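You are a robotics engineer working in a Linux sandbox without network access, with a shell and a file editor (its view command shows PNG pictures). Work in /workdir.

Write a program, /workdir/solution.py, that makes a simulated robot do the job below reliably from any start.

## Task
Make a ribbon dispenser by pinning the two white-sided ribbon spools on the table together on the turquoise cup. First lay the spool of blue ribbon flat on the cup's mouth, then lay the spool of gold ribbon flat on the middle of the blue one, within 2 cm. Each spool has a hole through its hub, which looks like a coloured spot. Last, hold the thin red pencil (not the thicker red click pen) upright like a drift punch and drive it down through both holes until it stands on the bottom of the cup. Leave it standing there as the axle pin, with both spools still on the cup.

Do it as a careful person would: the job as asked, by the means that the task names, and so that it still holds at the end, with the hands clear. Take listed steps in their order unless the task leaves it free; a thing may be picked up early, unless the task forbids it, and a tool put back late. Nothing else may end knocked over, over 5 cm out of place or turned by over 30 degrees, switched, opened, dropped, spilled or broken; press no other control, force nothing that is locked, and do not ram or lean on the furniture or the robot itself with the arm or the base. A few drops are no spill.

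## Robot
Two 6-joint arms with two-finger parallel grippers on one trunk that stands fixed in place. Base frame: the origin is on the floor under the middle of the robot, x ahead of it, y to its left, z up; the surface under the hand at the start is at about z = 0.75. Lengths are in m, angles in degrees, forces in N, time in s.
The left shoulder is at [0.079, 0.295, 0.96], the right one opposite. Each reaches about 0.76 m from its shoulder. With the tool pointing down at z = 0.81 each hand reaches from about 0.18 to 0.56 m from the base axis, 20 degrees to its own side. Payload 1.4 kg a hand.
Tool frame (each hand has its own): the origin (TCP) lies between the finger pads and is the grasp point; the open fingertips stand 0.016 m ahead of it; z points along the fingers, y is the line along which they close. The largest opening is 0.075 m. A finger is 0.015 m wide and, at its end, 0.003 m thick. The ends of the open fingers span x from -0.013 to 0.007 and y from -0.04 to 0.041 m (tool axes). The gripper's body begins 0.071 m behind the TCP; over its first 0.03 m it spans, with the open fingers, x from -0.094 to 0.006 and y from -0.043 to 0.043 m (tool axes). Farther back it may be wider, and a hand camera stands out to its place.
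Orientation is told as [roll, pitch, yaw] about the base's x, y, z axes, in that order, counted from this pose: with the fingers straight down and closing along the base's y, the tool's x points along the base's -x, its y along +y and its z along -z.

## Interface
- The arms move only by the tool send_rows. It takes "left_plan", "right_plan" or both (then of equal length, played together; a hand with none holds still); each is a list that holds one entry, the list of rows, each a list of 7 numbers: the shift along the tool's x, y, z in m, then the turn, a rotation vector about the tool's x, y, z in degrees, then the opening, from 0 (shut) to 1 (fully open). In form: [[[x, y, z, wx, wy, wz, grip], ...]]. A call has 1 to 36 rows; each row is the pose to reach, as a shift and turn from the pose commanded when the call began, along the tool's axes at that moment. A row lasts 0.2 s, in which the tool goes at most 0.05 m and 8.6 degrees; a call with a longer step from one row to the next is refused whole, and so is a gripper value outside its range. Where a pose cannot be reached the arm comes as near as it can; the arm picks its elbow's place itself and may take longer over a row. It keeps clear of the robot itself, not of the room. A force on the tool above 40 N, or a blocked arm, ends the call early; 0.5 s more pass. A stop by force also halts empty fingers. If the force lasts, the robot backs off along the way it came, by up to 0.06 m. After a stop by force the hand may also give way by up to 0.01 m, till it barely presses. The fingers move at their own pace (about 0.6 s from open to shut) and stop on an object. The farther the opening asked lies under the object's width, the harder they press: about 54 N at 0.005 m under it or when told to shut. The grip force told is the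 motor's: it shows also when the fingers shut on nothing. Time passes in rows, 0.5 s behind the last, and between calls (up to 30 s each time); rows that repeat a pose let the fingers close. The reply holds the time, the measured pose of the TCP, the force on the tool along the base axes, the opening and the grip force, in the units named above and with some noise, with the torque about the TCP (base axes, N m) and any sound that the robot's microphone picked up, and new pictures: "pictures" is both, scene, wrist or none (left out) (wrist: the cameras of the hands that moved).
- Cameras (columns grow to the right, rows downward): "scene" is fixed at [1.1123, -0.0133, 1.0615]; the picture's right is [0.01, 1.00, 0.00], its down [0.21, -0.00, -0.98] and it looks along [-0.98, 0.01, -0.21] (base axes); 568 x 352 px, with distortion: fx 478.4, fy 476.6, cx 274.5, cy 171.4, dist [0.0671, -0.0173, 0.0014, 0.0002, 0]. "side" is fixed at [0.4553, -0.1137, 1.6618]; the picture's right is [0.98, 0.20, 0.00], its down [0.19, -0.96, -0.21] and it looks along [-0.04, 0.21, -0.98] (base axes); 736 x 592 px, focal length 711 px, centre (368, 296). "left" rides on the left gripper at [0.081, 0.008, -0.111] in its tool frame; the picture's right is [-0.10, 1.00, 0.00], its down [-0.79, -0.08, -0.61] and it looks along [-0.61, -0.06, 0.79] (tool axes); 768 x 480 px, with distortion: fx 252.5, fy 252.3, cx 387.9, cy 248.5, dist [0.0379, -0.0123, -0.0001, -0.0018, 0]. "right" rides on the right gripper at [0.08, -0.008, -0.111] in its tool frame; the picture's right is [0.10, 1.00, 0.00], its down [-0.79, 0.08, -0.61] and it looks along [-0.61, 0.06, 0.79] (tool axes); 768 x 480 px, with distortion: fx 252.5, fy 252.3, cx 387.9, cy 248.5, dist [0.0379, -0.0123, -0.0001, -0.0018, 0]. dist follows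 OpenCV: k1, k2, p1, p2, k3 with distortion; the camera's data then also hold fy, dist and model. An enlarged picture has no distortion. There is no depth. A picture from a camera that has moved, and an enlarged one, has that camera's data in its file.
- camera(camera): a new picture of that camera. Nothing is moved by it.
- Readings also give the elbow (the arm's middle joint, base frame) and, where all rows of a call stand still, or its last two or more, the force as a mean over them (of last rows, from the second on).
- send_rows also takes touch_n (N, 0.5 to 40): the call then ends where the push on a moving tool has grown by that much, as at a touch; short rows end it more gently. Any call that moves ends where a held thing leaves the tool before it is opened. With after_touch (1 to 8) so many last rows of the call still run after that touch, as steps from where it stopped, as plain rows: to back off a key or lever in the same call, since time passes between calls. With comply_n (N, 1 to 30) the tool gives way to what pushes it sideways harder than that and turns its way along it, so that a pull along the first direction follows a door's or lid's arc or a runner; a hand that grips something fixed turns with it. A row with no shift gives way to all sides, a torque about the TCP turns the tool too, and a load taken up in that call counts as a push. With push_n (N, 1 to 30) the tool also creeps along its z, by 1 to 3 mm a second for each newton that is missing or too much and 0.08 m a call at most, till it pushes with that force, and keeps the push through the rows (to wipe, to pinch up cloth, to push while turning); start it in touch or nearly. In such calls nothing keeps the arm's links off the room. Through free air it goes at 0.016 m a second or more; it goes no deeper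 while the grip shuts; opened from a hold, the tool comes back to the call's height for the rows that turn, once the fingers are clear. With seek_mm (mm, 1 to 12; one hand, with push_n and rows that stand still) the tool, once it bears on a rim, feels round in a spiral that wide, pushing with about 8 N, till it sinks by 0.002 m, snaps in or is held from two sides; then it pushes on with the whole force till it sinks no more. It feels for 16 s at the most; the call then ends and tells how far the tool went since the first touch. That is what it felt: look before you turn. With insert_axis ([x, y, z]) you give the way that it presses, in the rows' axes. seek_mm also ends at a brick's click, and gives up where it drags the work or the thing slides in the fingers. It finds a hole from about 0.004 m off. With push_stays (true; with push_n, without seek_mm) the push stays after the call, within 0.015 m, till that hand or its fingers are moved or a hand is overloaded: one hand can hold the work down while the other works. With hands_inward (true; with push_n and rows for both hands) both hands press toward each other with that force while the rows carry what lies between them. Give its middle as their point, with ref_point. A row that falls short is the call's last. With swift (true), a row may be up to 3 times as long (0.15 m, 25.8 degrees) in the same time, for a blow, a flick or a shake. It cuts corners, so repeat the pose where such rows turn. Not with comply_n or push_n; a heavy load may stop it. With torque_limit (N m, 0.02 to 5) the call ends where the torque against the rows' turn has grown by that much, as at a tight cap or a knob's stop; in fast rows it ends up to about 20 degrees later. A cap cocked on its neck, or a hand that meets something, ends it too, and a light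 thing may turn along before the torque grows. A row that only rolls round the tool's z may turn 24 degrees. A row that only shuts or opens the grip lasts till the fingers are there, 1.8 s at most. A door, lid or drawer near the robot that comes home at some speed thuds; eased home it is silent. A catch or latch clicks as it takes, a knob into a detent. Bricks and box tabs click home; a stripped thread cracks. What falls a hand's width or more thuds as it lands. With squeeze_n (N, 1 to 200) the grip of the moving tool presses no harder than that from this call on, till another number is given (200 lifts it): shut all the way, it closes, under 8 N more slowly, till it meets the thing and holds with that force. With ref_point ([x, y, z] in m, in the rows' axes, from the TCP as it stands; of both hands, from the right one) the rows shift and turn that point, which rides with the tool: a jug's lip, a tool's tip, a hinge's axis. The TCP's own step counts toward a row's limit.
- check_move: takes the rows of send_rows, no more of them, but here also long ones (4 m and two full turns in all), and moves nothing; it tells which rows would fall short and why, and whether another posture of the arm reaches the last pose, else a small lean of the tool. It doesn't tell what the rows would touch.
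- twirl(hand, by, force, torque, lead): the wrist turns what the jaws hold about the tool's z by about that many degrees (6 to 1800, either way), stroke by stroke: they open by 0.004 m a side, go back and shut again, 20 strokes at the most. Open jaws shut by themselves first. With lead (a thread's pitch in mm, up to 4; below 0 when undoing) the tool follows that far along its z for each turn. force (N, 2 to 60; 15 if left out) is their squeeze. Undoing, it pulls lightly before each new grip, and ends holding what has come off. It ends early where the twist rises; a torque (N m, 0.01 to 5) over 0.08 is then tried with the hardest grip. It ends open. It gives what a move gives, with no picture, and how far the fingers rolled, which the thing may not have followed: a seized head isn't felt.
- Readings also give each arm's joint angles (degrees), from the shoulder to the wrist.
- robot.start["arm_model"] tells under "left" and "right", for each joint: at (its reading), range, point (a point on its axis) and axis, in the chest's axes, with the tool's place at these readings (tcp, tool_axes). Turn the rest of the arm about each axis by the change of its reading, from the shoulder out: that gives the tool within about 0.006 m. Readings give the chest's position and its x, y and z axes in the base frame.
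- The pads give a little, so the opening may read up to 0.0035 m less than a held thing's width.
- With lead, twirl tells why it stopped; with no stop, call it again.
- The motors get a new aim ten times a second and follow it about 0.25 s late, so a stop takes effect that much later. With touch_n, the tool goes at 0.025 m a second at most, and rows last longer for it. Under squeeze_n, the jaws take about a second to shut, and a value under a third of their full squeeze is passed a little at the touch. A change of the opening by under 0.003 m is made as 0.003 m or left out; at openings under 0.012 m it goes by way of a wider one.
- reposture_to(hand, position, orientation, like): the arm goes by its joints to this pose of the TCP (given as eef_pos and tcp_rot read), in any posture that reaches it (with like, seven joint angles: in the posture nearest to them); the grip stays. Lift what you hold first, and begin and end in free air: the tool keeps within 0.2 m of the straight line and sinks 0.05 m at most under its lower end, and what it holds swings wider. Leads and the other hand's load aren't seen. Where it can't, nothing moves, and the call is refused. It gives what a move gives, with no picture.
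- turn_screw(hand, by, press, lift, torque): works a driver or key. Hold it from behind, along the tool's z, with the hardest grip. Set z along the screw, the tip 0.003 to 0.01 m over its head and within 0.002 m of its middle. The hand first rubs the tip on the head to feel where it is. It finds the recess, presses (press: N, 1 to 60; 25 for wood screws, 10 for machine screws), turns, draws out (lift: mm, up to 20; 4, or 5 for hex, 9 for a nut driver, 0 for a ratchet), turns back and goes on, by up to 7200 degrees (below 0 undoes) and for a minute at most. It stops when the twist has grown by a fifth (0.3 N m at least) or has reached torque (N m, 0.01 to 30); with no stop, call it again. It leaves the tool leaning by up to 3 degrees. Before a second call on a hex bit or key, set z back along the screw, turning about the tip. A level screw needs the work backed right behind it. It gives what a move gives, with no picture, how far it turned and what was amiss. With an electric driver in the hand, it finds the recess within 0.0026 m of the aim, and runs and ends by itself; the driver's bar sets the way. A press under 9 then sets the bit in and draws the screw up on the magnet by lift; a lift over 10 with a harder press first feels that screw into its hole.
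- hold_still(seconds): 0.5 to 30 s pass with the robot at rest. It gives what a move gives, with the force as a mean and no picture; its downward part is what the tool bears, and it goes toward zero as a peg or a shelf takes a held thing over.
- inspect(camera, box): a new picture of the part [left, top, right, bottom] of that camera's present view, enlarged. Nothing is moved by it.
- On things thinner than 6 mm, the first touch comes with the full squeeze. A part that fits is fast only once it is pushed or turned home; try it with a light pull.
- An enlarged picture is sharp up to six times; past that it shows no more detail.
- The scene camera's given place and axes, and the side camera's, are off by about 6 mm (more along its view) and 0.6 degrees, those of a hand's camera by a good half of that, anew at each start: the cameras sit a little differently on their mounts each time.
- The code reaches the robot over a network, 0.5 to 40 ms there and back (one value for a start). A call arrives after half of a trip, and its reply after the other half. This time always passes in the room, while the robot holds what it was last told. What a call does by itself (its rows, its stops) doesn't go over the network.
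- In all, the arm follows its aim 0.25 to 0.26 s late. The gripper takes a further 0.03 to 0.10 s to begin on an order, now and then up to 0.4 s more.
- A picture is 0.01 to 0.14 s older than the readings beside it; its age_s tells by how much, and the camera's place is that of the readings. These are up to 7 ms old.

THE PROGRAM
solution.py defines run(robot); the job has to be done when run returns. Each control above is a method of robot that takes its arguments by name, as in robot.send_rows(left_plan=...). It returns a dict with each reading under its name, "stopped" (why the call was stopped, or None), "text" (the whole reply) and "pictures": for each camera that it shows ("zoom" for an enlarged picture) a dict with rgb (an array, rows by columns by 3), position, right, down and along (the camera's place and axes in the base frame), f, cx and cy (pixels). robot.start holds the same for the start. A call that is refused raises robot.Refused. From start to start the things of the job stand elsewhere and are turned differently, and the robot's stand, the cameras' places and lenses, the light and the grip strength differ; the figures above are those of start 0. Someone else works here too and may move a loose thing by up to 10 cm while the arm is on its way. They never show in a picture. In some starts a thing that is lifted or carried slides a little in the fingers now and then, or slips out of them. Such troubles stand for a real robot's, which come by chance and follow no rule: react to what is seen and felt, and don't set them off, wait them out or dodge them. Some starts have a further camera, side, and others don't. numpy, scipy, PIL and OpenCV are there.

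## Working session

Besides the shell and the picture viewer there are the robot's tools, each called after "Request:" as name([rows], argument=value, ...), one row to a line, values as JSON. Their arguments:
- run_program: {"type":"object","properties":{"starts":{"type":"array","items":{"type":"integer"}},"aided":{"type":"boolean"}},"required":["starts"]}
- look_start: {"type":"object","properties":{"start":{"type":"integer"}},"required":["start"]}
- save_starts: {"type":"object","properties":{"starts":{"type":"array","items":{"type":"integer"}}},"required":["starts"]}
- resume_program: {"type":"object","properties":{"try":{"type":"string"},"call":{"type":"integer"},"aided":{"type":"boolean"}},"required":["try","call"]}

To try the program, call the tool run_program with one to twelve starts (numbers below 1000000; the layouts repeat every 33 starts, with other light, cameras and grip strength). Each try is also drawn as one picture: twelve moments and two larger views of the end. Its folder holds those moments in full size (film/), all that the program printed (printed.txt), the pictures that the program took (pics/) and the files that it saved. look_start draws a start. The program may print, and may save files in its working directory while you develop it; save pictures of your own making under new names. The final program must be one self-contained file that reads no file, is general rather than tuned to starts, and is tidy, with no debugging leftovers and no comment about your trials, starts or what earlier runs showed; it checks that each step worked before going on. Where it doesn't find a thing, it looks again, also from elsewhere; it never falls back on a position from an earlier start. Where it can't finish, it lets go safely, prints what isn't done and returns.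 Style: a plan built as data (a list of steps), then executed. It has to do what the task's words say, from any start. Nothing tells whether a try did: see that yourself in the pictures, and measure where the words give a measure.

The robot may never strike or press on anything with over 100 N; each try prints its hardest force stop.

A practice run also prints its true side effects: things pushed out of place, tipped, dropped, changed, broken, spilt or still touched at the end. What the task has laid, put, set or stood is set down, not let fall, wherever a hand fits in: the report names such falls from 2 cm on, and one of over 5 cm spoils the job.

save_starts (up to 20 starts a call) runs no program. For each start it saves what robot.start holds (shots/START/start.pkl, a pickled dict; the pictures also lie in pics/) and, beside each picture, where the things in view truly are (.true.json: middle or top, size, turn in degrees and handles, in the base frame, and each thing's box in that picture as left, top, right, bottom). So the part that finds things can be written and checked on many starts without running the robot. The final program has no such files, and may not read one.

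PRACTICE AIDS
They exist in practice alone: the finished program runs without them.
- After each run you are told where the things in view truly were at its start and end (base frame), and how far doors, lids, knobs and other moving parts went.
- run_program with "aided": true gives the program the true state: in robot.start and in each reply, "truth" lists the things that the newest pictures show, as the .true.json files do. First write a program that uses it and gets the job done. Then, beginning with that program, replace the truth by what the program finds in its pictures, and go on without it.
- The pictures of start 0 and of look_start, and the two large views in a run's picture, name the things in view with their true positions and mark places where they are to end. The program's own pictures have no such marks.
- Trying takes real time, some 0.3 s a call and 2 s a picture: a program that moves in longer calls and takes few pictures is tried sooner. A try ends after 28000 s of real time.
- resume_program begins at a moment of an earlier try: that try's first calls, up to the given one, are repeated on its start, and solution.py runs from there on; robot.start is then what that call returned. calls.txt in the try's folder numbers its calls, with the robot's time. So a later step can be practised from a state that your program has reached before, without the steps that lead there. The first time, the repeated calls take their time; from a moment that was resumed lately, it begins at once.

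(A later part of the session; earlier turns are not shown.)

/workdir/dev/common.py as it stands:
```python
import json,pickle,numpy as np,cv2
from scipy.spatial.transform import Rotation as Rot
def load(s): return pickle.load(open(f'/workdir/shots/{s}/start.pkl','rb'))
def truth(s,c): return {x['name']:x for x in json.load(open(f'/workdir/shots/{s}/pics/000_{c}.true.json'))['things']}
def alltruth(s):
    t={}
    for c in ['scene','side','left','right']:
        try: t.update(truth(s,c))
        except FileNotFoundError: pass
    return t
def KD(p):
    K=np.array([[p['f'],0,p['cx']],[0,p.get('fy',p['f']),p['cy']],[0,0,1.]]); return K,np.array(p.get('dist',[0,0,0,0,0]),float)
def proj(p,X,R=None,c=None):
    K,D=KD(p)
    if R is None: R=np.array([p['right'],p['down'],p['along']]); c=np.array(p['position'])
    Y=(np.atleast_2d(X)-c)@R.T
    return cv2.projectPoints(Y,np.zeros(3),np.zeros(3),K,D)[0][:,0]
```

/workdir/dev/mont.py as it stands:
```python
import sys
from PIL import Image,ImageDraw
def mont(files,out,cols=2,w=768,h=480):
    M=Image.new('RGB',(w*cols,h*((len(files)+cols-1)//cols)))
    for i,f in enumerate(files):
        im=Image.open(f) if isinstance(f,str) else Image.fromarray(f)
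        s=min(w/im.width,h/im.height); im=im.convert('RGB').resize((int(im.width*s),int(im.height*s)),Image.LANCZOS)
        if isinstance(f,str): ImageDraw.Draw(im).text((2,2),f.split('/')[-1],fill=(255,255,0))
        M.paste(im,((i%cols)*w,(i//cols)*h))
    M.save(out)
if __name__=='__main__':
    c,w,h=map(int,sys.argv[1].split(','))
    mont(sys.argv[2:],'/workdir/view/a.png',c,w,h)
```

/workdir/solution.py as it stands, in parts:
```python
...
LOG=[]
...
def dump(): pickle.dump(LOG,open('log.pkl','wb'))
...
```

```bash
cd /workdir; mkdir -p src; cat > src/a_head.py <<'E'
"""Stack two ribbon spools on a cup and pin them there with a pencil.

All poses are in the base frame, in metres and degrees. The joint readings are a few degrees off, so each
arm is calibrated from what its camera sees, and every close move is measured again in the hand's own picture.
"""
from collections import namedtuple

import cv2
import numpy as np
from scipy.optimize import least_squares
from scipy.spatial.transform import Rotation

# The things of the job.
TABLE_Z = .756
SPOOL_R, SPOOL_H, HUB_R, HUB_DEPTH = .036, .024, .0108, .001
CUP_R, CUP_FOOT_R, CUP_H, CUP_FLOOR = .0355, .028, .085, .004
PENCIL_LENGTH, PENCIL_R = .172, .004

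# The arms. Joint order: heading, shoulder, elbow, wrist pitch, wrist yaw, roll.
ARM_BASE = {'left': np.array([.06, .3, .96]), 'right': np.array([.06, -.3, .96])}
SHOULDER_OUT, UPPER_ARM, FOREARM, WRIST_LINK = .02, .264, np.array([.245, 0, .06]), .074
WRIST_TO_TCP = np.array([.044, 0, .1663])
JOINT_LOW = np.array([-148., -88, 22, -87, -87, -117])
JOINT_HIGH = np.array([148., 117, 174, 87, 87, 117])
FULL_OPENING = .075
UP = np.array([0., 0., 1.])
FINGERS_DOWN = np.diag([-1., 1., -1.])


# ---------------------------------------------------------------- geometry

def unit(v):
    return v / np.linalg.norm(v, axis=-1, keepdims=True)


def rot(axes, angles):
    return Rotation.from_euler(axes, angles, degrees=True).as_matrix()


def rotvec(matrix):
    return Rotation.from_matrix(matrix).as_rotvec(degrees=True)


def turned(matrix, v):
    return (matrix @ np.asarray(v)[..., None])[..., 0]


def along(heading):
    """The level unit vector of a heading."""
    angle = np.radians(heading)
    return np.stack([np.cos(angle), np.sin(angle), 0 * angle], -1)


def heading_of(v):
    return np.degrees(np.arctan2(v[..., 1], v[..., 0]))


def leaning(heading, lean):
    """Tool axes with the fingers leaning from straight down toward a heading, the camera trailing."""
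    return rot('ZY', np.stack(np.broadcast_arrays(heading, -np.asarray(lean)), -1)) @ FINGERS_DOWN


def arm_joints(side, q):
    """Places of the elbow, the wrist's pitch joint and the wrist's centre, and the tool's axes."""
    heading, shoulder, elbow, pitch, yaw, roll = np.moveaxis(np.asarray(q, float), -1, 0)
    pitch = shoulder + elbow + pitch - 180

    def link(angle, v):
        return turned(rot('ZY', np.stack([heading, angle], -1)), v)

    at_elbow = ARM_BASE[side] + SHOULDER_OUT * along(heading) + link(shoulder, [0, 0, UPPER_ARM])
    at_pitch = at_elbow + link(shoulder + elbow - 90, FOREARM)
    at_wrist = at_pitch + link(pitch, [0, 0, -WRIST_LINK])
    axes = rot('ZY', np.stack([heading, pitch], -1)) @ rot('XZ', np.stack([yaw, roll], -1)) @ FINGERS_DOWN
    return at_elbow, at_pitch, at_wrist, axes


def forward(side, q):
    _, _, wrist, axes = arm_joints(side, q)
    return wrist + axes @ WRIST_TO_TCP, axes


def inverse(side, position, axes):
    """Joint angles for one or many tool poses; NaN where out of reach."""
    wrist = position - axes @ WRIST_TO_TCP - ARM_BASE[side]
    heading = np.arctan2(wrist[..., 1], wrist[..., 0])
    cos, sin = np.cos(heading)[..., None], np.sin(heading)[..., None]
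    m = axes @ FINGERS_DOWN
    out, across, up = cos * m[..., 0, :] + sin * m[..., 1, :], cos * m[..., 1, :] - sin * m[..., 0, :], m[..., 2, :]
    pitch = np.arctan2(out[..., 2], up[..., 2])
    yaw = -np.arcsin(np.clip(across[..., 2], -1, 1))
    roll = np.arctan2(across[..., 0], across[..., 1])
    x = np.hypot(wrist[..., 0], wrist[..., 1]) - SHOULDER_OUT + WRIST_LINK * np.sin(pitch)
    z = wrist[..., 2] + WRIST_LINK * np.cos(pitch)
    forearm = np.linalg.norm(FOREARM)
    with np.errstate(invalid='ignore'):
        bend = np.arccos((x * x + z * z - UPPER_ARM ** 2 - forearm ** 2) / (2 * UPPER_ARM * forearm))
    shoulder = np.arctan2(x, z) - np.arctan2(forearm * np.sin(bend), UPPER_ARM + forearm * np.cos(bend))
    elbow = bend + np.arctan2(FOREARM[2], FOREARM[0])
    return np.degrees(np.stack([heading, shoulder, elbow, pitch + np.pi - shoulder - elbow, yaw, roll], -1))


def joint_room(q):
    """Degrees left to the nearest joint limit."""
    return np.nan_to_num(np.minimum(q - JOINT_LOW, JOINT_HIGH - q).min(-1), nan=-90.)


def circle(centre, normal, radius, count=96):
    first = unit(np.cross(normal, [.01, 1, .01]))
    angle = np.linspace(0, 2 * np.pi, count, endpoint=False)[:, None]
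    return centre + radius * (np.cos(angle) * first + np.sin(angle) * np.cross(normal, first))


def polyline(corners, spacing):
    corners = np.array(corners, float)
    run = np.r_[0, np.cumsum(np.linalg.norm(np.diff(corners, axis=0), axis=1))]
    at = np.arange(0, run[-1], spacing)
    return np.stack([np.interp(at, run, column) for column in corners.T], -1)


E
cat > src/b_view.py <<'E'
# ---------------------------------------------------------------- pictures

def picture_pose(picture):
    axes = np.array([picture['right'], picture['down'], picture['along']]).T
    return np.array(picture['position'], float), Rotation.from_matrix(axes).as_matrix()


class View:
    """A picture with its lens and the best known pose of its camera."""

    def __init__(self, picture, pose=None):
        self.origin, self.axes = pose or picture_pose(picture)
        self.focal = np.array([picture['f'], picture.get('fy', picture['f'])])
        self.centre = np.array([picture['cx'], picture['cy']])
        self.dist = np.array(picture.get('dist', np.zeros(5)), float)
        self.rgb = cv2.GaussianBlur(np.float32(picture['rgb']), (0, 0), .7)
        self.lab = cv2.cvtColor(self.rgb / 255, cv2.COLOR_RGB2Lab) * np.float32([1, 2, 2])
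        self.size = np.array(self.rgb.shape[1::-1])

    def pixels(self, points):
        local = (points - self.origin) @ self.axes
        depth = np.maximum(local[..., 2], 1e-4)
        x, y = local[..., 0] / depth, local[..., 1] / depth
        k1, k2, p1, p2, k3 = self.dist
        r = np.minimum(x * x + y * y, 4)
        gain = 1 + r * (k1 + r * (k2 + r * k3))
        bent = np.stack([x * gain + 2 * p1 * x * y + p2 * (r + 2 * x * x),
                         y * gain + 2 * p2 * x * y + p1 * (r + 2 * y * y)], -1)
        return np.clip(bent * self.focal + self.centre, -1e4, 1e4)

    def rays(self, pixels):
        matrix = np.array([[self.focal[0], 0, self.centre[0]], [0, self.focal[1], self.centre[1]], [0, 0, 1]])
        flat = cv2.undistortPoints(np.array(pixels, float).reshape(-1, 1, 2), matrix, self.dist)[:, 0]
        return unit(np.c_[flat, np.ones(len(flat))] @ self.axes.T).reshape(np.shape(pixels)[:-1] + (3,))

    def on_level(self, pixels, height):
        rays = self.rays(pixels)
        return self.origin + rays * (height - self.origin[2]) / np.minimum(rays[..., 2:], -1e-3)

    def shows(self, pixels, margin=2):
        return ((pixels > margin) & (pixels < self.size - 1 - margin)).all(-1)

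    def scale(self, point):
        """Pixels per metre at a point."""
        return self.focal[0] / max((point - self.origin) @ self.axes[:, 2], .02)


def sample(image, pixels):
    grid = np.float32(pixels).reshape(-1, pixels.shape[-2], 2)
    values = cv2.remap(image, grid, None, cv2.INTER_LINEAR, borderMode=cv2.BORDER_REPLICATE)
    return values.reshape(pixels.shape[:-1] + image.shape[2:])


def outward(outline):
    """Outward normals of a closed convex outline."""
    tangent = unit(np.roll(outline, -1, 0) - np.roll(outline, 1, 0))
    normals = np.c_[tangent[:, 1], -tangent[:, 0]]
    return normals * np.sign(np.sum(normals * (outline - outline.mean(0))))


def find_edges(view, pixels, normals, reach, fitting):
    """Look along each normal for the colour step that `fitting(inner, outer)` rates best.

    Returns the edge points and their weights.
    """
    steps = np.arange(-np.ceil(reach) - 2, np.ceil(reach) + 2.01, .5)
    profile = sample(view.lab, pixels[:, None] + steps[:, None] * normals[:, None])
    inner, outer, steps = profile[:, :-6], profile[:, 6:], steps[3:-3]
    step = np.linalg.norm(profile[:, 5:-1] - profile[:, 1:-5], axis=2)
    peak = np.zeros(step.shape, bool)
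    peak[:, 1:-1] = (step[:, 1:-1] >= step[:, 2:]) & (step[:, 1:-1] > step[:, :-2])
    score = peak * np.log1p(step / 2) * fitting(inner, outer) * np.exp(-.5 * (steps / (1.2 * reach)) ** 2)
    row, best = np.arange(len(step)), np.clip(score.argmax(1), 1, len(steps) - 2)
    before, top, after = step[row, best - 1], step[row, best], step[row, best + 1]
    shift = steps[best] + .25 * np.clip((before - after) / np.minimum(before - 2 * top + after, -1e-6), -1, 1)
    return pixels + shift[:, None] * normals, np.minimum(score[row, best] / 1.5, 1) * view.shows(pixels, reach)


def like(colours, reference, other):
    """How well the colours on one side of a step match a reference, allowing for the step's blur."""
    allowed = 6 + .35 * np.linalg.norm(colours - other, axis=-1)
    return 1 / (1 + (np.linalg.norm(colours - reference, axis=-1) / allowed) ** 4)


def finger_edges():
    """Points on the outlines of the open fingers in the tool frame, with the outward sense of each edge."""
    inner = polyline([(.004, .0375, .016), (-.004, .0375, .016), (-.0075, .0375, .0135), (-.0153, .0375, .005),
                      (-.0192, .0375, .0006), (-.0283, .0375, -.0145), (-.034, .0375, -.0235)], .0015)
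    outer = polyline([(.006, .0401, .014), (.006, .0444, -.0105), (.006, .0455, -.0135), (.006, .059, -.046)], .0015)
    return [[(inner * [1, side, 1], -side), (outer * [1, side, 1], side)] for side in (-1, 1)]


def find_mount(picture, mount):
    """The hand camera's true pose in the tool frame, from the outlines of the open fingers; None if unclear."""
    view = View(picture, mount)
    bright = np.log(view.rgb.max(2) + 20)
    shifts = np.stack(np.meshgrid(np.arange(-24, 25), np.arange(-24, 25)), -1).reshape(-1, 1, 2)
    points, normals, guesses = [], [], []
    for finger in finger_edges():
        pixels = [view.pixels(edge) for edge, _ in finger]
        across = [unit(np.gradient(p, axis=0))[:, ::-1] * [sense, -sense] for p, (_, sense) in zip(pixels, finger)]
        pixels, across = np.concatenate(pixels), np.concatenate(across)
        step = sample(bright, pixels + shifts + 2.5 * across) - sample(bright, pixels + shifts - 2.5 * across)
        guesses.append(pixels + shifts[np.clip(step, -.5, .5).sum(1).argmax()])
        points += [edge for edge, _ in finger]
        normals.append(across)
    points, normals, edges = np.concatenate(points), np.concatenate(normals), np.concatenate(guesses)
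    weights, change = np.ones(len(points)), np.zeros(6)

    def misses(x):
        view.origin, view.axes = mount[0] + x[:3] * .001, mount[1] @ rot('xyz', x[3:])
        return np.sum((view.pixels(points) - edges) * normals, 1)

    for reach in (5, 3, 2, 2, None):
        change = least_squares(lambda x: np.r_[misses(x) * weights, x[:3] / 20, x[3:]], change,
                               loss='cauchy', f_scale=.4 * (reach or 1)).x
        miss = misses(change)
        if reach:
            edges, weights = find_edges(view, view.pixels(points), normals, reach,
                                        lambda inner, outer: (outer[..., 0] > inner[..., 0] + 6) & (inner[..., 0] < 45))
    agreeing = ((np.abs(miss) < .7) & (weights > .3)).reshape(2, -1).mean(1)
    return agreeing.min(), (view.origin, view.axes)


E
cat > dev/lib.py <<'E'
import glob,os
for _f in sorted(glob.glob('/workdir/src/*.py')): exec(compile(open(_f).read(),_f,'exec'))
from common import load,truth,alltruth
from mont import mont
import pickle,json,time
np.set_printoptions(precision=2,suppress=True,linewidth=170)
def readpic(f):
    from PIL import Image
    p=json.load(open(f[:-4]+'.json'));p['rgb']=np.array(Image.open(f).convert('RGB'));return p
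def nominal(st,side,pic=None):
    p=np.array(st[side+'_eef_pos']);R=rot('xyz',st[side+'_tcp_rot'])@FINGERS_DOWN
    o,A=picture_pose(pic or st['pictures'][side]);return R.T@(o-p),R.T@A
E
cat > dev/t1.py <<'E'
from lib import *
A=[]
for s in range(20):
    st=load(s)
    for side in ['left','right']:
        m=nominal(st,side);g,(o,R)=find_mount(st['pictures'][side],m);A.append(np.r_[g,(o-m[0])*1e3,rotvec(m[1].T@R)])
A=np.array(A);print(A[:,0]);print(A.mean(0),A.std(0))
for s in (2,8):
    st=load(s)
    for side in ['left','right']:
        B=[]
        for f in sorted(glob.glob(f'/workdir/runs/005_start{s}/pics/*_{side}.png')):
            m=nominal(st,side);g,(o,R)=find_mount(readpic(f),m);B.append(np.r_[g,(o-m[0])*1e3,rotvec(m[1].T@R),R.T@([0,0,0]-o)*1e3])
        print(s,side,np.min(B,0)[0],np.mean(B,0),np.std(B,0))
E
cd dev; time python3 t1.py
```

```text
[0.7  0.96 0.73 1.   0.76 1.   0.8  1.   0.74 1.   0.8  0.98 0.79 1.   0.83 0.99 0.79 0.99 0.63 0.85 0.7  0.99 0.74 0.96 0.71 1.   0.82 0.99 0.63 0.91 0.7  0.93 0.73
 0.96 0.56 0.96 0.72 0.99 0.89 1.  ]
[ 0.86 -0.34  0.46  0.62  0.1   0.02  0.01] [0.13 2.89 2.25 3.16 0.22 0.46 0.24]
2 left 0.32926829268292684 [  0.77   1.97   1.14   0.1   -0.6    0.51   0.05  -2.91  -3.64 138.38] [0.16 3.34 8.85 3.4  1.42 3.29 0.05 1.31 0.64 0.2 ]
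2 right 0.6219512195121951 [  0.87   3.93   2.49  -3.49  -0.13   0.31   0.12  -2.96  -3.28 142.02] [0.11 0.09 0.43 0.13 0.05 0.15 0.05 0.05 0.09 0.14]
8 left 0.0 [  0.46  -0.78 -13.21   9.69  -2.47   4.82   0.15   2.39  -3.75 130.24] [ 0.27  5.94 15.01  6.35  2.61  5.87  0.84  2.49  1.16  2.54]
8 right 0.6463414634146342 [  0.85   2.8   -1.85   2.32   0.29   0.24  -0.08   1.35  -0.21 136.49] [0.1  0.11 0.32 0.08 0.08 0.12 0.06 0.05 0.06 0.06]
real	0m12.509s
user	0m11.706s
sys	0m0.933s
```

```bash
cd /workdir; cat > src/d_hand.py <<'E'
# ---------------------------------------------------------------- one hand

class Setback(Exception):
    """A step did not work out; the table has to be looked at again."""


class Hand:
    """Moves one arm against its joint friction and takes pictures with its camera."""

    FRICTION = np.array([.2, .6, .55, .3, .3, .35])
    NOT_WORTH_MOVING = np.array([.05, .08, .1, .13, .15, .25])

    def __init__(self, robot, side):
        self.robot, self.side = robot, side
        self.reply = robot.start
        self.offset = np.zeros(6)
        self.aim = self.read_joints()
        self.lag = np.array([self.FRICTION, -self.FRICTION])
        self.opening = FULL_OPENING
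        position, axes = self.read_pose()
        origin, camera_axes = picture_pose(robot.start['pictures'][side])
        self.stated_mount = self.mount = (axes.T @ (origin - position), axes.T @ camera_axes)
        self.mount_quality = 0

    def read_pose(self):
        return (np.array(self.reply[self.side + '_eef_pos']),
                rot('xyz', self.reply[self.side + '_tcp_rot']) @ FINGERS_DOWN)

    def read_joints(self):
        return inverse(self.side, *self.read_pose())

    def pose(self, q=None):
        return forward(self.side, (self.read_joints() if q is None else q) + self.offset)

    def solve(self, position, axes):
        return inverse(self.side, position, axes) - self.offset

    def gap(self):
        return self.reply[self.side + '_finger_gap']

    def between(self, start, goal, step):
        """Joint angles from start to goal, no more than a row apart."""
        positions, axes = forward(self.side, np.linspace(start, goal, 9))
        shift = np.linalg.norm(np.diff(positions, axis=0), axis=1).max()
        turn = np.linalg.norm(rotvec(axes[1:] @ axes[:-1].transpose(0, 2, 1)), axis=1).max()
        count = int(8 * max(shift / step, turn / min(7.5, 300 * step))) + 1
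        return np.linspace(start, goal, count + 1)[1:]

    def send(self, waypoints, step=.03, **options):
        """Command a path of joint angles; returns why it was stopped, if it was."""
        path = np.concatenate([self.between(a, b, step) for a, b in zip([self.aim, *waypoints], waypoints)])
        for first in range(0, len(path), 36):
            part = path[first:first + 36]
            origin, frame = forward(self.side, self.aim)
            positions, axes = forward(self.side, part)
            rows = np.c_[(positions - origin) @ frame, rotvec(frame.T @ axes),
                         np.full(len(part), self.opening / FULL_OPENING)]
            self.reply = self.robot.send_rows(**{self.side + '_plan': [rows.tolist()]}, **options)
            self.aim = part[-1]
            if self.reply['stopped']:
                self.aim = self.read_joints()
                return self.reply['stopped']
        return None

    def follow(self, waypoints, step=.03):
        """Move through waypoints, leading each joint by the lag it has shown in that direction."""
        start, goal = self.read_joints(), waypoints[-1]
        path = []
        for a, b in zip([start, *waypoints], waypoints):
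            sense = np.sign(b - a) * (np.abs(b - a) > self.NOT_WORTH_MOVING)
            lead = self.lag.mean(0) + sense * (self.lag[0] - self.lag[1]) / 2
            path += [a + lead + .1 * (b - a), b + lead]
        stopped = self.send(path + path[-1:], step)
        if stopped:
            raise Setback(f'the {self.side} hand was stopped: {stopped}')
        now = self.read_joints()
        for joint in np.flatnonzero(sense):
            way = int(sense[joint] < 0)
            if len(waypoints) == 1 and abs(now[joint] - start[joint]) < .05:
                self.lag[way, joint] += .12 * sense[joint]
            else:
                self.lag[way, joint] += .6 * np.clip(self.aim[joint] - now[joint] - self.lag[way, joint], -.5, .5)
        self.lag = np.clip(self.lag, [-.5 * self.FRICTION, -2.5 * self.FRICTION],
                           [2.5 * self.FRICTION, .5 * self.FRICTION])
        return goal - now

    def settle(self, position, axes, within=.001, step=.012, tries=5):
        """Go straight to a near pose and correct until the readings agree with it."""
        goal = self.solve(position, axes)
        if joint_room(goal) < 0:
            raise Setback(f'the {self.side} hand cannot reach there')
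        start = self.pose()[0]
        shares = np.arange(.03, np.linalg.norm(position - start) - .01, .03) / np.linalg.norm(position - start)
        on_the_way = [self.solve(start + share * (position - start), axes) for share in shares]
        on_the_way = [q for q in on_the_way if joint_room(q) > 0]
        for _ in range(tries):
            self.follow(on_the_way + [goal], step)
            on_the_way = []
            reached, reached_axes = self.pose()
            if np.linalg.norm(reached - position) < within and np.linalg.norm(rotvec(axes.T @ reached_axes)) < 600 * within:
                break

    def grip(self, opening, **options):
        self.opening = opening
        self.send([self.aim] * 7, **options)

    def camera_pose(self, q=None):
        position, axes = self.pose(q)
        return position + axes @ self.mount[0], axes @ self.mount[1]

    def take(self, around=None):
        """A picture, enlarged about some points if given, and the joint readings that go with it."""
        if around is None:
            picture = self.robot.camera(camera=self.side)['pictures'][self.side]
        else:
            lens = View(self.robot.start['pictures'][self.side], self.camera_pose())
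            picture = self.robot.inspect(camera=self.side, box=box_around(lens, around))['pictures']['zoom']
        origin, axes = picture_pose(picture)
        axes = axes @ self.stated_mount[1].T
        return picture, inverse(self.side, origin - axes @ self.stated_mount[0], axes)

    def check_mount(self, picture):
        quality, mount = find_mount(picture, self.stated_mount)
        if quality > max(self.mount_quality, .5):
            self.mount_quality, self.mount = quality, mount


def box_around(view, points, most=4):
    """The part of a picture, in its own proportions, that holds some points with a margin."""
    pixels = np.clip(view.pixels(points), 0, view.size)
    share = np.clip(((pixels.max(0) - pixels.min(0) + 36) / view.size).max(), 1 / most, 1)
    corner = np.clip((pixels.max(0) + pixels.min(0) - share * view.size) / 2, 0, (1 - share) * view.size)
    return [int(value) for value in np.r_[corner, corner + share * view.size]]


E
cat > dev/e3.py <<'E'
import pickle
np.set_printoptions(precision=2,suppress=True,linewidth=160)
def hubs(v):
    rgb=v.rgb; dark=rgb.min(2); out=[]; F=rgb+4; ANG=np.linspace(0,2*np.pi,24,endpoint=False)
    for lev in [25,40,55,70,90,110,135,160,190]:
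        for c in cv2.findContours((dark<lev).astype(np.uint8),cv2.RETR_LIST,cv2.CHAIN_APPROX_NONE)[0]:
            if not 10<len(c)<700: continue
            m=cv2.moments(c)
            if m['m00']<10: continue
            mid=np.array([m['m10'],m['m01']])/m['m00']; C=np.array([[m['mu20'],m['mu11']],[m['mu11'],m['mu02']]])/m['m00']
            w,V=np.linalg.eigh(C)
            if w[0]<=0 or m['m00']<.96*4*np.pi*np.sqrt(w.prod()): continue
            E=(np.c_[np.cos(ANG),np.sin(ANG)]*(2*np.sqrt(w)+.5))@V.T
            core=np.median(sample(F,mid+.5*E),0); face=sample(F,mid+np.array([1.6,2,2.4])[:,None,None]*E).reshape(-1,3)
            white=np.median(face,0); even=np.mean(np.abs(np.log(face/white)).max(1)<.12)
            r=np.log(core/white)
            if even<.6 or white.min()<70 or np.ptp(np.log(white))>.45: continue
            kind='blue' if r[2]-r[0]>.3 and r[0]<-.45 and r[1]-r[0]<.75*(r[2]-r[0]) else 'gold' if r[1]-r[2]>.45 and r[0]-r[1]<.3 and r[0]>-1.1 else None
            if kind: out.append((abs(np.log(lev/(.5*(core.min()+white.min())))),kind,mid,E,white))
    res=[]
    for o in sorted(out,key=lambda o:o[0]):
        if all(np.linalg.norm(o[2]-x[2])>4 for x in res): res.append(o)
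    return res
def fit(v,c,n,reaches):
    n0=n
    for reach in reaches:
        white=np.median(sample(v.lab,v.pixels(circle(c,n,.027))),0)
        uv=[v.pixels(circle(c,n,r)) for r in (SPOOL_R,HUB_R)];N=[outward(u) for u in uv]
        a=find_edges(v,uv[0],N[0],reach,lambda i,o:like(i,white,o));b=find_edges(v,uv[1],N[1],min(reach,4),lambda i,o:like(o,white,i))
        E=np.r_[a[0],b[0]];w=np.r_[a[1],.3*b[1]];N=np.concatenate(N)
        def pose(x): return c+x[:3]*.001,unit(n+np.r_[x[3:],0]*.02)
        def raw(x):
            cc,nn=pose(x); return np.sum((np.concatenate([v.pixels(circle(cc,nn,r)) for r in (SPOOL_R,HUB_R)])-E)*N,1)
        x=least_squares(lambda x:np.r_[raw(x)*w,(pose(x)[1]-n0)*6],np.zeros(5),loss='cauchy',f_scale=max(.4,reach/6)).x; r=raw(x); c,n=pose(x)
    return c,n,((np.abs(r)<1)&(w>.3))[:96].mean()
def spool(v,name):
    for _,kind,mid,E,white in hubs(v):
        if kind!=name: continue
        ray=v.rays(mid); ang=np.arccos(v.rays(mid+E)@ray).max(); c=v.origin+ray*HUB_R/ang;s=v.scale(c)
        return max((fit(v,v.origin+(c-v.origin)*k,UP,[max(4,s*.003),4,3,2]) for k in (.93,1,1.07)),key=lambda f:f[2])
def run(robot):
    T={t['name']:t for t in robot.start['truth']};LOG=[]
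    L,R=Hand(robot,'left'),Hand(robot,'right')
    def tr(h,n): 
        r=robot.camera(camera='scene');print('   truth',[(t['name'][:4],t['centre'],t['tilt']) for t in r['truth'] if 'spool' in t['name'] or t['name'] in('pencil','brush water cup')])
        v=View(r['pictures']['scene']);robot.inspect(camera='scene',box=box_around(v,h.pose()[0]+np.array([[0,-.08,-.04],[0,.08,.06]]),6))
    def say(h,tag,p): print(tag,'err',(h.pose()[0]-p)*1e3,'gap',h.gap(),'F',h.reply[h.side+'_force'],h.reply[h.side+'_grasp_force'],h.reply['stopped'])
    def shot(h,pts,tag):
        pic,q=h.take(pts);v=View(pic,h.camera_pose(q));LOG.append((tag,pic,h.camera_pose(q),h.pose(q)));return v
    for h in (L,R): h.check_mount(robot.start['pictures'][h.side]);print(h.mount_quality)
    R.follow([R.solve(np.array([.33,-.36,1.02]),leaning(0,20))])
    cup=np.r_[T['brush water cup']['centre'][:2],.841]
    for k,name in enumerate(['blue','gold']):
        c=np.r_[T[name+' ribbon spool']['centre'][:2],.78];hd=heading_of(c-ARM_BASE['left'])+(25 if k else 10);u=along(hd);A=leaning(hd,32)
        L.follow([L.solve(c-.045*u+.16*UP,A)]);L.settle(c-.045*u+.06*UP,A,.002)
        for it in range(3):
            c,n,g=spool(shot(L,circle(c,UP,.045),name),name);print(name,c*1e3,np.degrees(n),g)
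            C=Rotation.align_vectors([UP],[n])[0].as_matrix();p,Ax=L.pose();q=L.read_joints()
            if it<2:
                c=p+C@(c-p);L.offset=inverse('left',p,C@Ax)-q
            p=c-.04*u+(.05 if it==0 else 0)*UP if it<2 else c-.005*u
            L.settle(p,A);say(L,'approach',p)
        shot(L,circle(c,UP,.045),name+' in');tr(L,name)
        L.grip(0,squeeze_n=30);say(L,'closed',p);shot(L,circle(c,UP,.045),name+' closed')
        L.settle(p+.14*UP,A,.003);say(L,'lifted',p+.14*UP)
        p,Ax=L.pose();hc,hn,g=spool(shot(L,circle(p,UP,.045),name+' held'),name);held=Ax.T@(hc-p);print('held',held*1e3,np.degrees(hn),g)
        hd=heading_of(cup-ARM_BASE['left']);A=leaning(hd,32);top=cup+UP*.024*(k+1)
        L.follow([L.solve(top+.05*UP-A@held,A)]);L.settle(top+.05*UP-A@held,A)
        v=shot(L,np.r_[circle(top+.05*UP,UP,.04),circle(cup-.085*UP,UP,.04)],name+' over');tr(L,name)
        if k==0:
            r=robot.camera(camera='left')
            continue_z=0
            # set it back down where it was
            hd=heading_of(c-ARM_BASE['left'])+10;A=leaning(hd,32);u=along(hd)
            L.follow([L.solve(c+.14*UP-A@held,A)])
        else:
            hd=heading_of(c-ARM_BASE['left'])+25;A=leaning(hd,32);u=along(hd)
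            L.follow([L.solve(c+.14*UP-A@held,A)])
        p=c+.008*UP-A@held;L.settle(p,A)
        for i in range(7):
            p=p-.002*UP;L.settle(p,A,tries=1);say(L,'down',p)
        L.grip(FULL_OPENING);say(L,'open',p);L.settle(p-.04*u+.04*UP,A,.003);L.settle(p-.04*u+.16*UP,A,.003);tr(L,name)
    L.follow([L.solve(np.array([.33,.36,1.02]),leaning(0,20))])
    pc=np.array(T['pencil']['centre']);A=leaning(80,10)
    R.follow([R.solve(pc+[-.03,-.06,.17],A)]);R.settle(pc+[-.03,-.06,.17],A,.003)
    shot(R,None,'pencil');shot(R,pc+np.array([[0,.05,0],[0,.09,0]]),'pencil e');shot(R,pc+np.array([[0,-.05,0],[0,-.09,0]]),'pencil t')
    pickle.dump(LOG,open('log.pkl','wb'))
E
cat src/*.py dev/e3.py > solution.py
```

```text
(no output)
```

Request:
run_program(starts=[17], aided=true)

```text
start 17: the program crashed; ended at 10 s after 6 calls; force stops 0; side effects: none; picture: runs/006_start17/film.png
truly, at the start (base frame, m): blue ribbon spool middle [0.37, 0.11, 0.768], turned -176.0 degrees; brush water cup middle [0.45, 0.0, 0.799], turned -90.0 degrees; gold ribbon spool middle [0.545, 0.161, 0.768], turned -114.0 degrees; pencil middle [0.451, -0.12, 0.76], turned -90.0 degrees; water cup top [0.45, 0.0, 0.76], turned -90.0 degrees; purple tasselled tag middle [0.41, 0.305, 0.832], turned -90.0 degrees; pocket album page middle [0.411, 0.3, 0.807], turned to 0.0 degrees (shut 0.0, open 120.0); blue album back cover middle [0.457, 0.268, 0.814], turned to 0.0 degrees (shut 0.0, open 120.0); winter mini album middle [0.416, 0.333, 0.821], turned -90.0 degrees; teal album cover middle [0.379, 0.342, 0.818], turned to -0.0 degrees (shut 0.0, open 150.0); pale blue album page middle [0.444, 0.297, 0.813], turned to 0.0 degrees (shut 0.0, open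 120.0); thick yarn strands middle [0.46, 0.345, 0.848], turned to -0.0 degrees (shut 0.0, open 170.0); silver yarn wrap middle [0.479, 0.339, 0.86], turned to 0.0 degrees (shut 0.0, open 170.0); lilac vellum scrap middle [0.336, 0.293, 0.756], its own corners [[0.315, 0.313, 0.756], [0.329, 0.284, 0.756], [0.355, 0.267, 0.756], [0.343, 0.307, 0.756]], 100% lying open; long yarn tassel middle [0.481, 0.333, 0.83], turned to -0.0 degrees (shut 0.0, open 190.0); upper yarn knot middle [0.49, 0.356, 0.86], turned to 0.0 degrees (shut 0.0, open 190.0)
truly, at the end (base frame, m): blue ribbon spool middle [0.37, 0.11, 0.768], turned -176.0 degrees; brush water cup middle [0.45, 0.0, 0.799], turned -90.0 degrees; gold ribbon spool middle [0.545, 0.161, 0.768], turned -114.0 degrees; pencil middle [0.451, -0.12, 0.76], turned -90.0 degrees; water cup top [0.45, 0.0, 0.76], turned -90.0 degrees; lilac vellum scrap middle [0.336, 0.293, 0.756], its own corners [[0.315, 0.313, 0.756], [0.329, 0.284, 0.756], [0.355, 0.267, 0.756], [0.343, 0.307, 0.756]], 100% lying open; blue album back cover middle [0.457, 0.268, 0.814], turned to 0.0 degrees (shut 0.0, open 120.0); purple tasselled tag middle [0.41, 0.305, 0.832], turned -90.0 degrees; pocket album page middle [0.411, 0.3, 0.807], turned to 0.0 degrees (shut 0.0, open 120.0); pale blue album page middle [0.444, 0.297, 0.813], turned to 0.0 degrees (shut 0.0, open 120.0); winter mini album middle [0.416, 0.333, 0.821], turned -90.0 degrees; teal album cover middle [0.379, 0.342, 0.818], turned to -0.0 degrees (shut 0.0, open 150.0); long yarn tassel middle [0.481, 0.333, 0.83], turned to -0.0 degrees (shut 0.0, open 190.0); thick yarn strands middle [0.46, 0.345, 0.848], turned to -0.0 degrees (shut 0.0, open 170.0); silver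 yarn wrap middle [0.479, 0.339, 0.86], turned to 0.0 degrees (shut 0.0, open 170.0); round album tag middle [0.406, 0.379, 0.802], turned to 0.0 degrees (shut 0.0, open 150.0)
truly, parts that move: pocket album page turns from 0 (shut) to 120 (open) degrees: 0 at the start, 0 to 0 on the way, 0 at the end; blue album back cover turns from 0 (shut) to 120 (open) degrees: 0 at the start, 0 to 0 on the way, 0 at the end; teal album cover turns from 0 (shut) to 150 (open) degrees: -0 at the start, -0 to -0 on the way, -0 at the end; pale blue album page turns from 0 (shut) to 120 (open) degrees: 0 at the start, 0 to 0 on the way, 0 at the end; thick yarn strands turns from 0 (shut) to 170 (open) degrees: -0 at the start, -0 to -0 on the way, -0 at the end; silver yarn wrap turns from 0 (shut) to 170 (open) degrees: 0 at the start, 0 to 0 on the way, 0 at the end; long yarn tassel turns from 0 (shut) to 190 (open) degrees: -0 at the start, -0 to -0 on the way, -0 at the end; upper yarn knot turns from 0 (shut) to 190 (open) degrees: 0 at the start, 0 to 0 on the way, 0 at the end
0.5609756097560976
0.9634146341463414
blue [370.58 104.73 782.22] [-0.17  2.15 57.26] 0.8645833333333334
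approach err [ 0.24 -0.03 -0.07] gap 0.075 F [-0.9, -0.9, 1.4] 0.0 None
Traceback (most recent call last):
  File "solution.py", line 436, in run
    c,n,g=spool(shot(L,circle(c,UP,.045),name),name);print(name,c*1e3,np.degrees(n),g)
    ^^^^^
TypeError: cannot unpack non-iterable NoneType object
```

```bash
cd /workdir; ls; ls src dev runs; cat src/a_head.py
```

```text
dev
pics
runs
shots
solution.py
src
start0
view
dev:
an1.py
an2.py
an3.py
an4.py
chk.py
common.py
e1.py
e2.py
e3.py
explib.py
kin.py
kin0.py
lib.py
mont.py
reach.py
t1.py
table.py
vis0.py

runs:
002_start0
003_start2
003_start8
004_start2
004_start8
005_start2
005_start8
006_start17

src:
a_head.py
b_view.py
d_hand.py
"""Stack two ribbon spools on a cup and pin them there with a pencil.

All poses are in the base frame, in metres and degrees. The joint readings are a few degrees off, so each
arm is calibrated from what its camera sees, and every close move is measured again in the hand's own picture.
"""
from collections import namedtuple

import cv2
import numpy as np
from scipy.optimize import least_squares
from scipy.spatial.transform import Rotation

# The things of the job.
TABLE_Z = .756
SPOOL_R, SPOOL_H, HUB_R, HUB_DEPTH = .036, .024, .0108, .001
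CUP_R, CUP_FOOT_R, CUP_H, CUP_FLOOR = .0355, .028, .085, .004
PENCIL_LENGTH, PENCIL_R = .172, .004

# The arms. Joint order: heading, shoulder, elbow, wrist pitch, wrist yaw, roll.
ARM_BASE = {'left': np.array([.06, .3, .96]), 'right': np.array([.06, -.3, .96])}
SHOULDER_OUT, UPPER_ARM, FOREARM, WRIST_LINK = .02, .264, np.array([.245, 0, .06]), .074
WRIST_TO_TCP = np.array([.044, 0, .1663])
JOINT_LOW = np.array([-148., -88, 22, -87, -87, -117])
JOINT_HIGH = np.array([148., 117, 174, 87, 87, 117])
FULL_OPENING = .075
UP = np.array([0., 0., 1.])
FINGERS_DOWN = np.diag([-1., 1., -1.])


# ---------------------------------------------------------------- geometry

def unit(v):
    return v / np.linalg.norm(v, axis=-1, keepdims=True)


def rot(axes, angles):
    return Rotation.from_euler(axes, angles, degrees=True).as_matrix()


def rotvec(matrix):
    return Rotation.from_matrix(matrix).as_rotvec(degrees=True)


def turned(matrix, v):
    return (matrix @ np.asarray(v)[..., None])[..., 0]


def along(heading):
    """The level unit vector of a heading."""
    angle = np.radians(heading)
    return np.stack([np.cos(angle), np.sin(angle), 0 * angle], -1)


def heading_of(v):
    return np.degrees(np.arctan2(v[..., 1], v[..., 0]))


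def leaning(heading, lean):
    """Tool axes with the fingers leaning from straight down toward a heading, the camera trailing."""
    return rot('ZY', np.stack(np.broadcast_arrays(heading, -np.asarray(lean)), -1)) @ FINGERS_DOWN


def arm_joints(side, q):
    """Places of the elbow, the wrist's pitch joint and the wrist's centre, and the tool's axes."""
    heading, shoulder, elbow, pitch, yaw, roll = np.moveaxis(np.asarray(q, float), -1, 0)
    pitch = shoulder + elbow + pitch - 180

    def link(angle, v):
        return turned(rot('ZY', np.stack([heading, angle], -1)), v)

    at_elbow = ARM_BASE[side] + SHOULDER_OUT * along(heading) + link(shoulder, [0, 0, UPPER_ARM])
    at_pitch = at_elbow + link(shoulder + elbow - 90, FOREARM)
    at_wrist = at_pitch + link(pitch, [0, 0, -WRIST_LINK])
    axes = rot('ZY', np.stack([heading, pitch], -1)) @ rot('XZ', np.stack([yaw, roll], -1)) @ FINGERS_DOWN
    return at_elbow, at_pitch, at_wrist, axes


def forward(side, q):
    _, _, wrist, axes = arm_joints(side, q)
    return wrist + axes @ WRIST_TO_TCP, axes


def inverse(side, position, axes):
    """Joint angles for one or many tool poses; NaN where out of reach."""
    wrist = position - axes @ WRIST_TO_TCP - ARM_BASE[side]
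    heading = np.arctan2(wrist[..., 1], wrist[..., 0])
    cos, sin = np.cos(heading)[..., None], np.sin(heading)[..., None]
    m = axes @ FINGERS_DOWN
    out, across, up = cos * m[..., 0, :] + sin * m[..., 1, :], cos * m[..., 1, :] - sin * m[..., 0, :], m[..., 2, :]
    pitch = np.arctan2(out[..., 2], up[..., 2])
    yaw = -np.arcsin(np.clip(across[..., 2], -1, 1))
    roll = np.arctan2(across[..., 0], across[..., 1])
    x = np.hypot(wrist[..., 0], wrist[..., 1]) - SHOULDER_OUT + WRIST_LINK * np.sin(pitch)
    z = wrist[..., 2] + WRIST_LINK * np.cos(pitch)
    forearm = np.linalg.norm(FOREARM)
    with np.errstate(invalid='ignore'):
        bend = np.arccos((x * x + z * z - UPPER_ARM ** 2 - forearm ** 2) / (2 * UPPER_ARM * forearm))
    shoulder = np.arctan2(x, z) - np.arctan2(forearm * np.sin(bend), UPPER_ARM + forearm * np.cos(bend))
    elbow = bend + np.arctan2(FOREARM[2], FOREARM[0])
    return np.degrees(np.stack([heading, shoulder, elbow, pitch + np.pi - shoulder - elbow, yaw, roll], -1))


def joint_room(q):
    """Degrees left to the nearest joint limit."""
    return np.nan_to_num(np.minimum(q - JOINT_LOW, JOINT_HIGH - q).min(-1), nan=-90.)


def circle(centre, normal, radius, count=96):
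    first = unit(np.cross(normal, [.01, 1, .01]))
    angle = np.linspace(0, 2 * np.pi, count, endpoint=False)[:, None]
    return centre + radius * (np.cos(angle) * first + np.sin(angle) * np.cross(normal, first))


def polyline(corners, spacing):
    corners = np.array(corners, float)
    run = np.r_[0, np.cumsum(np.linalg.norm(np.diff(corners, axis=0), axis=1))]
    at = np.arange(0, run[-1], spacing)
    return np.stack([np.interp(at, run, column) for column in corners.T], -1)
```

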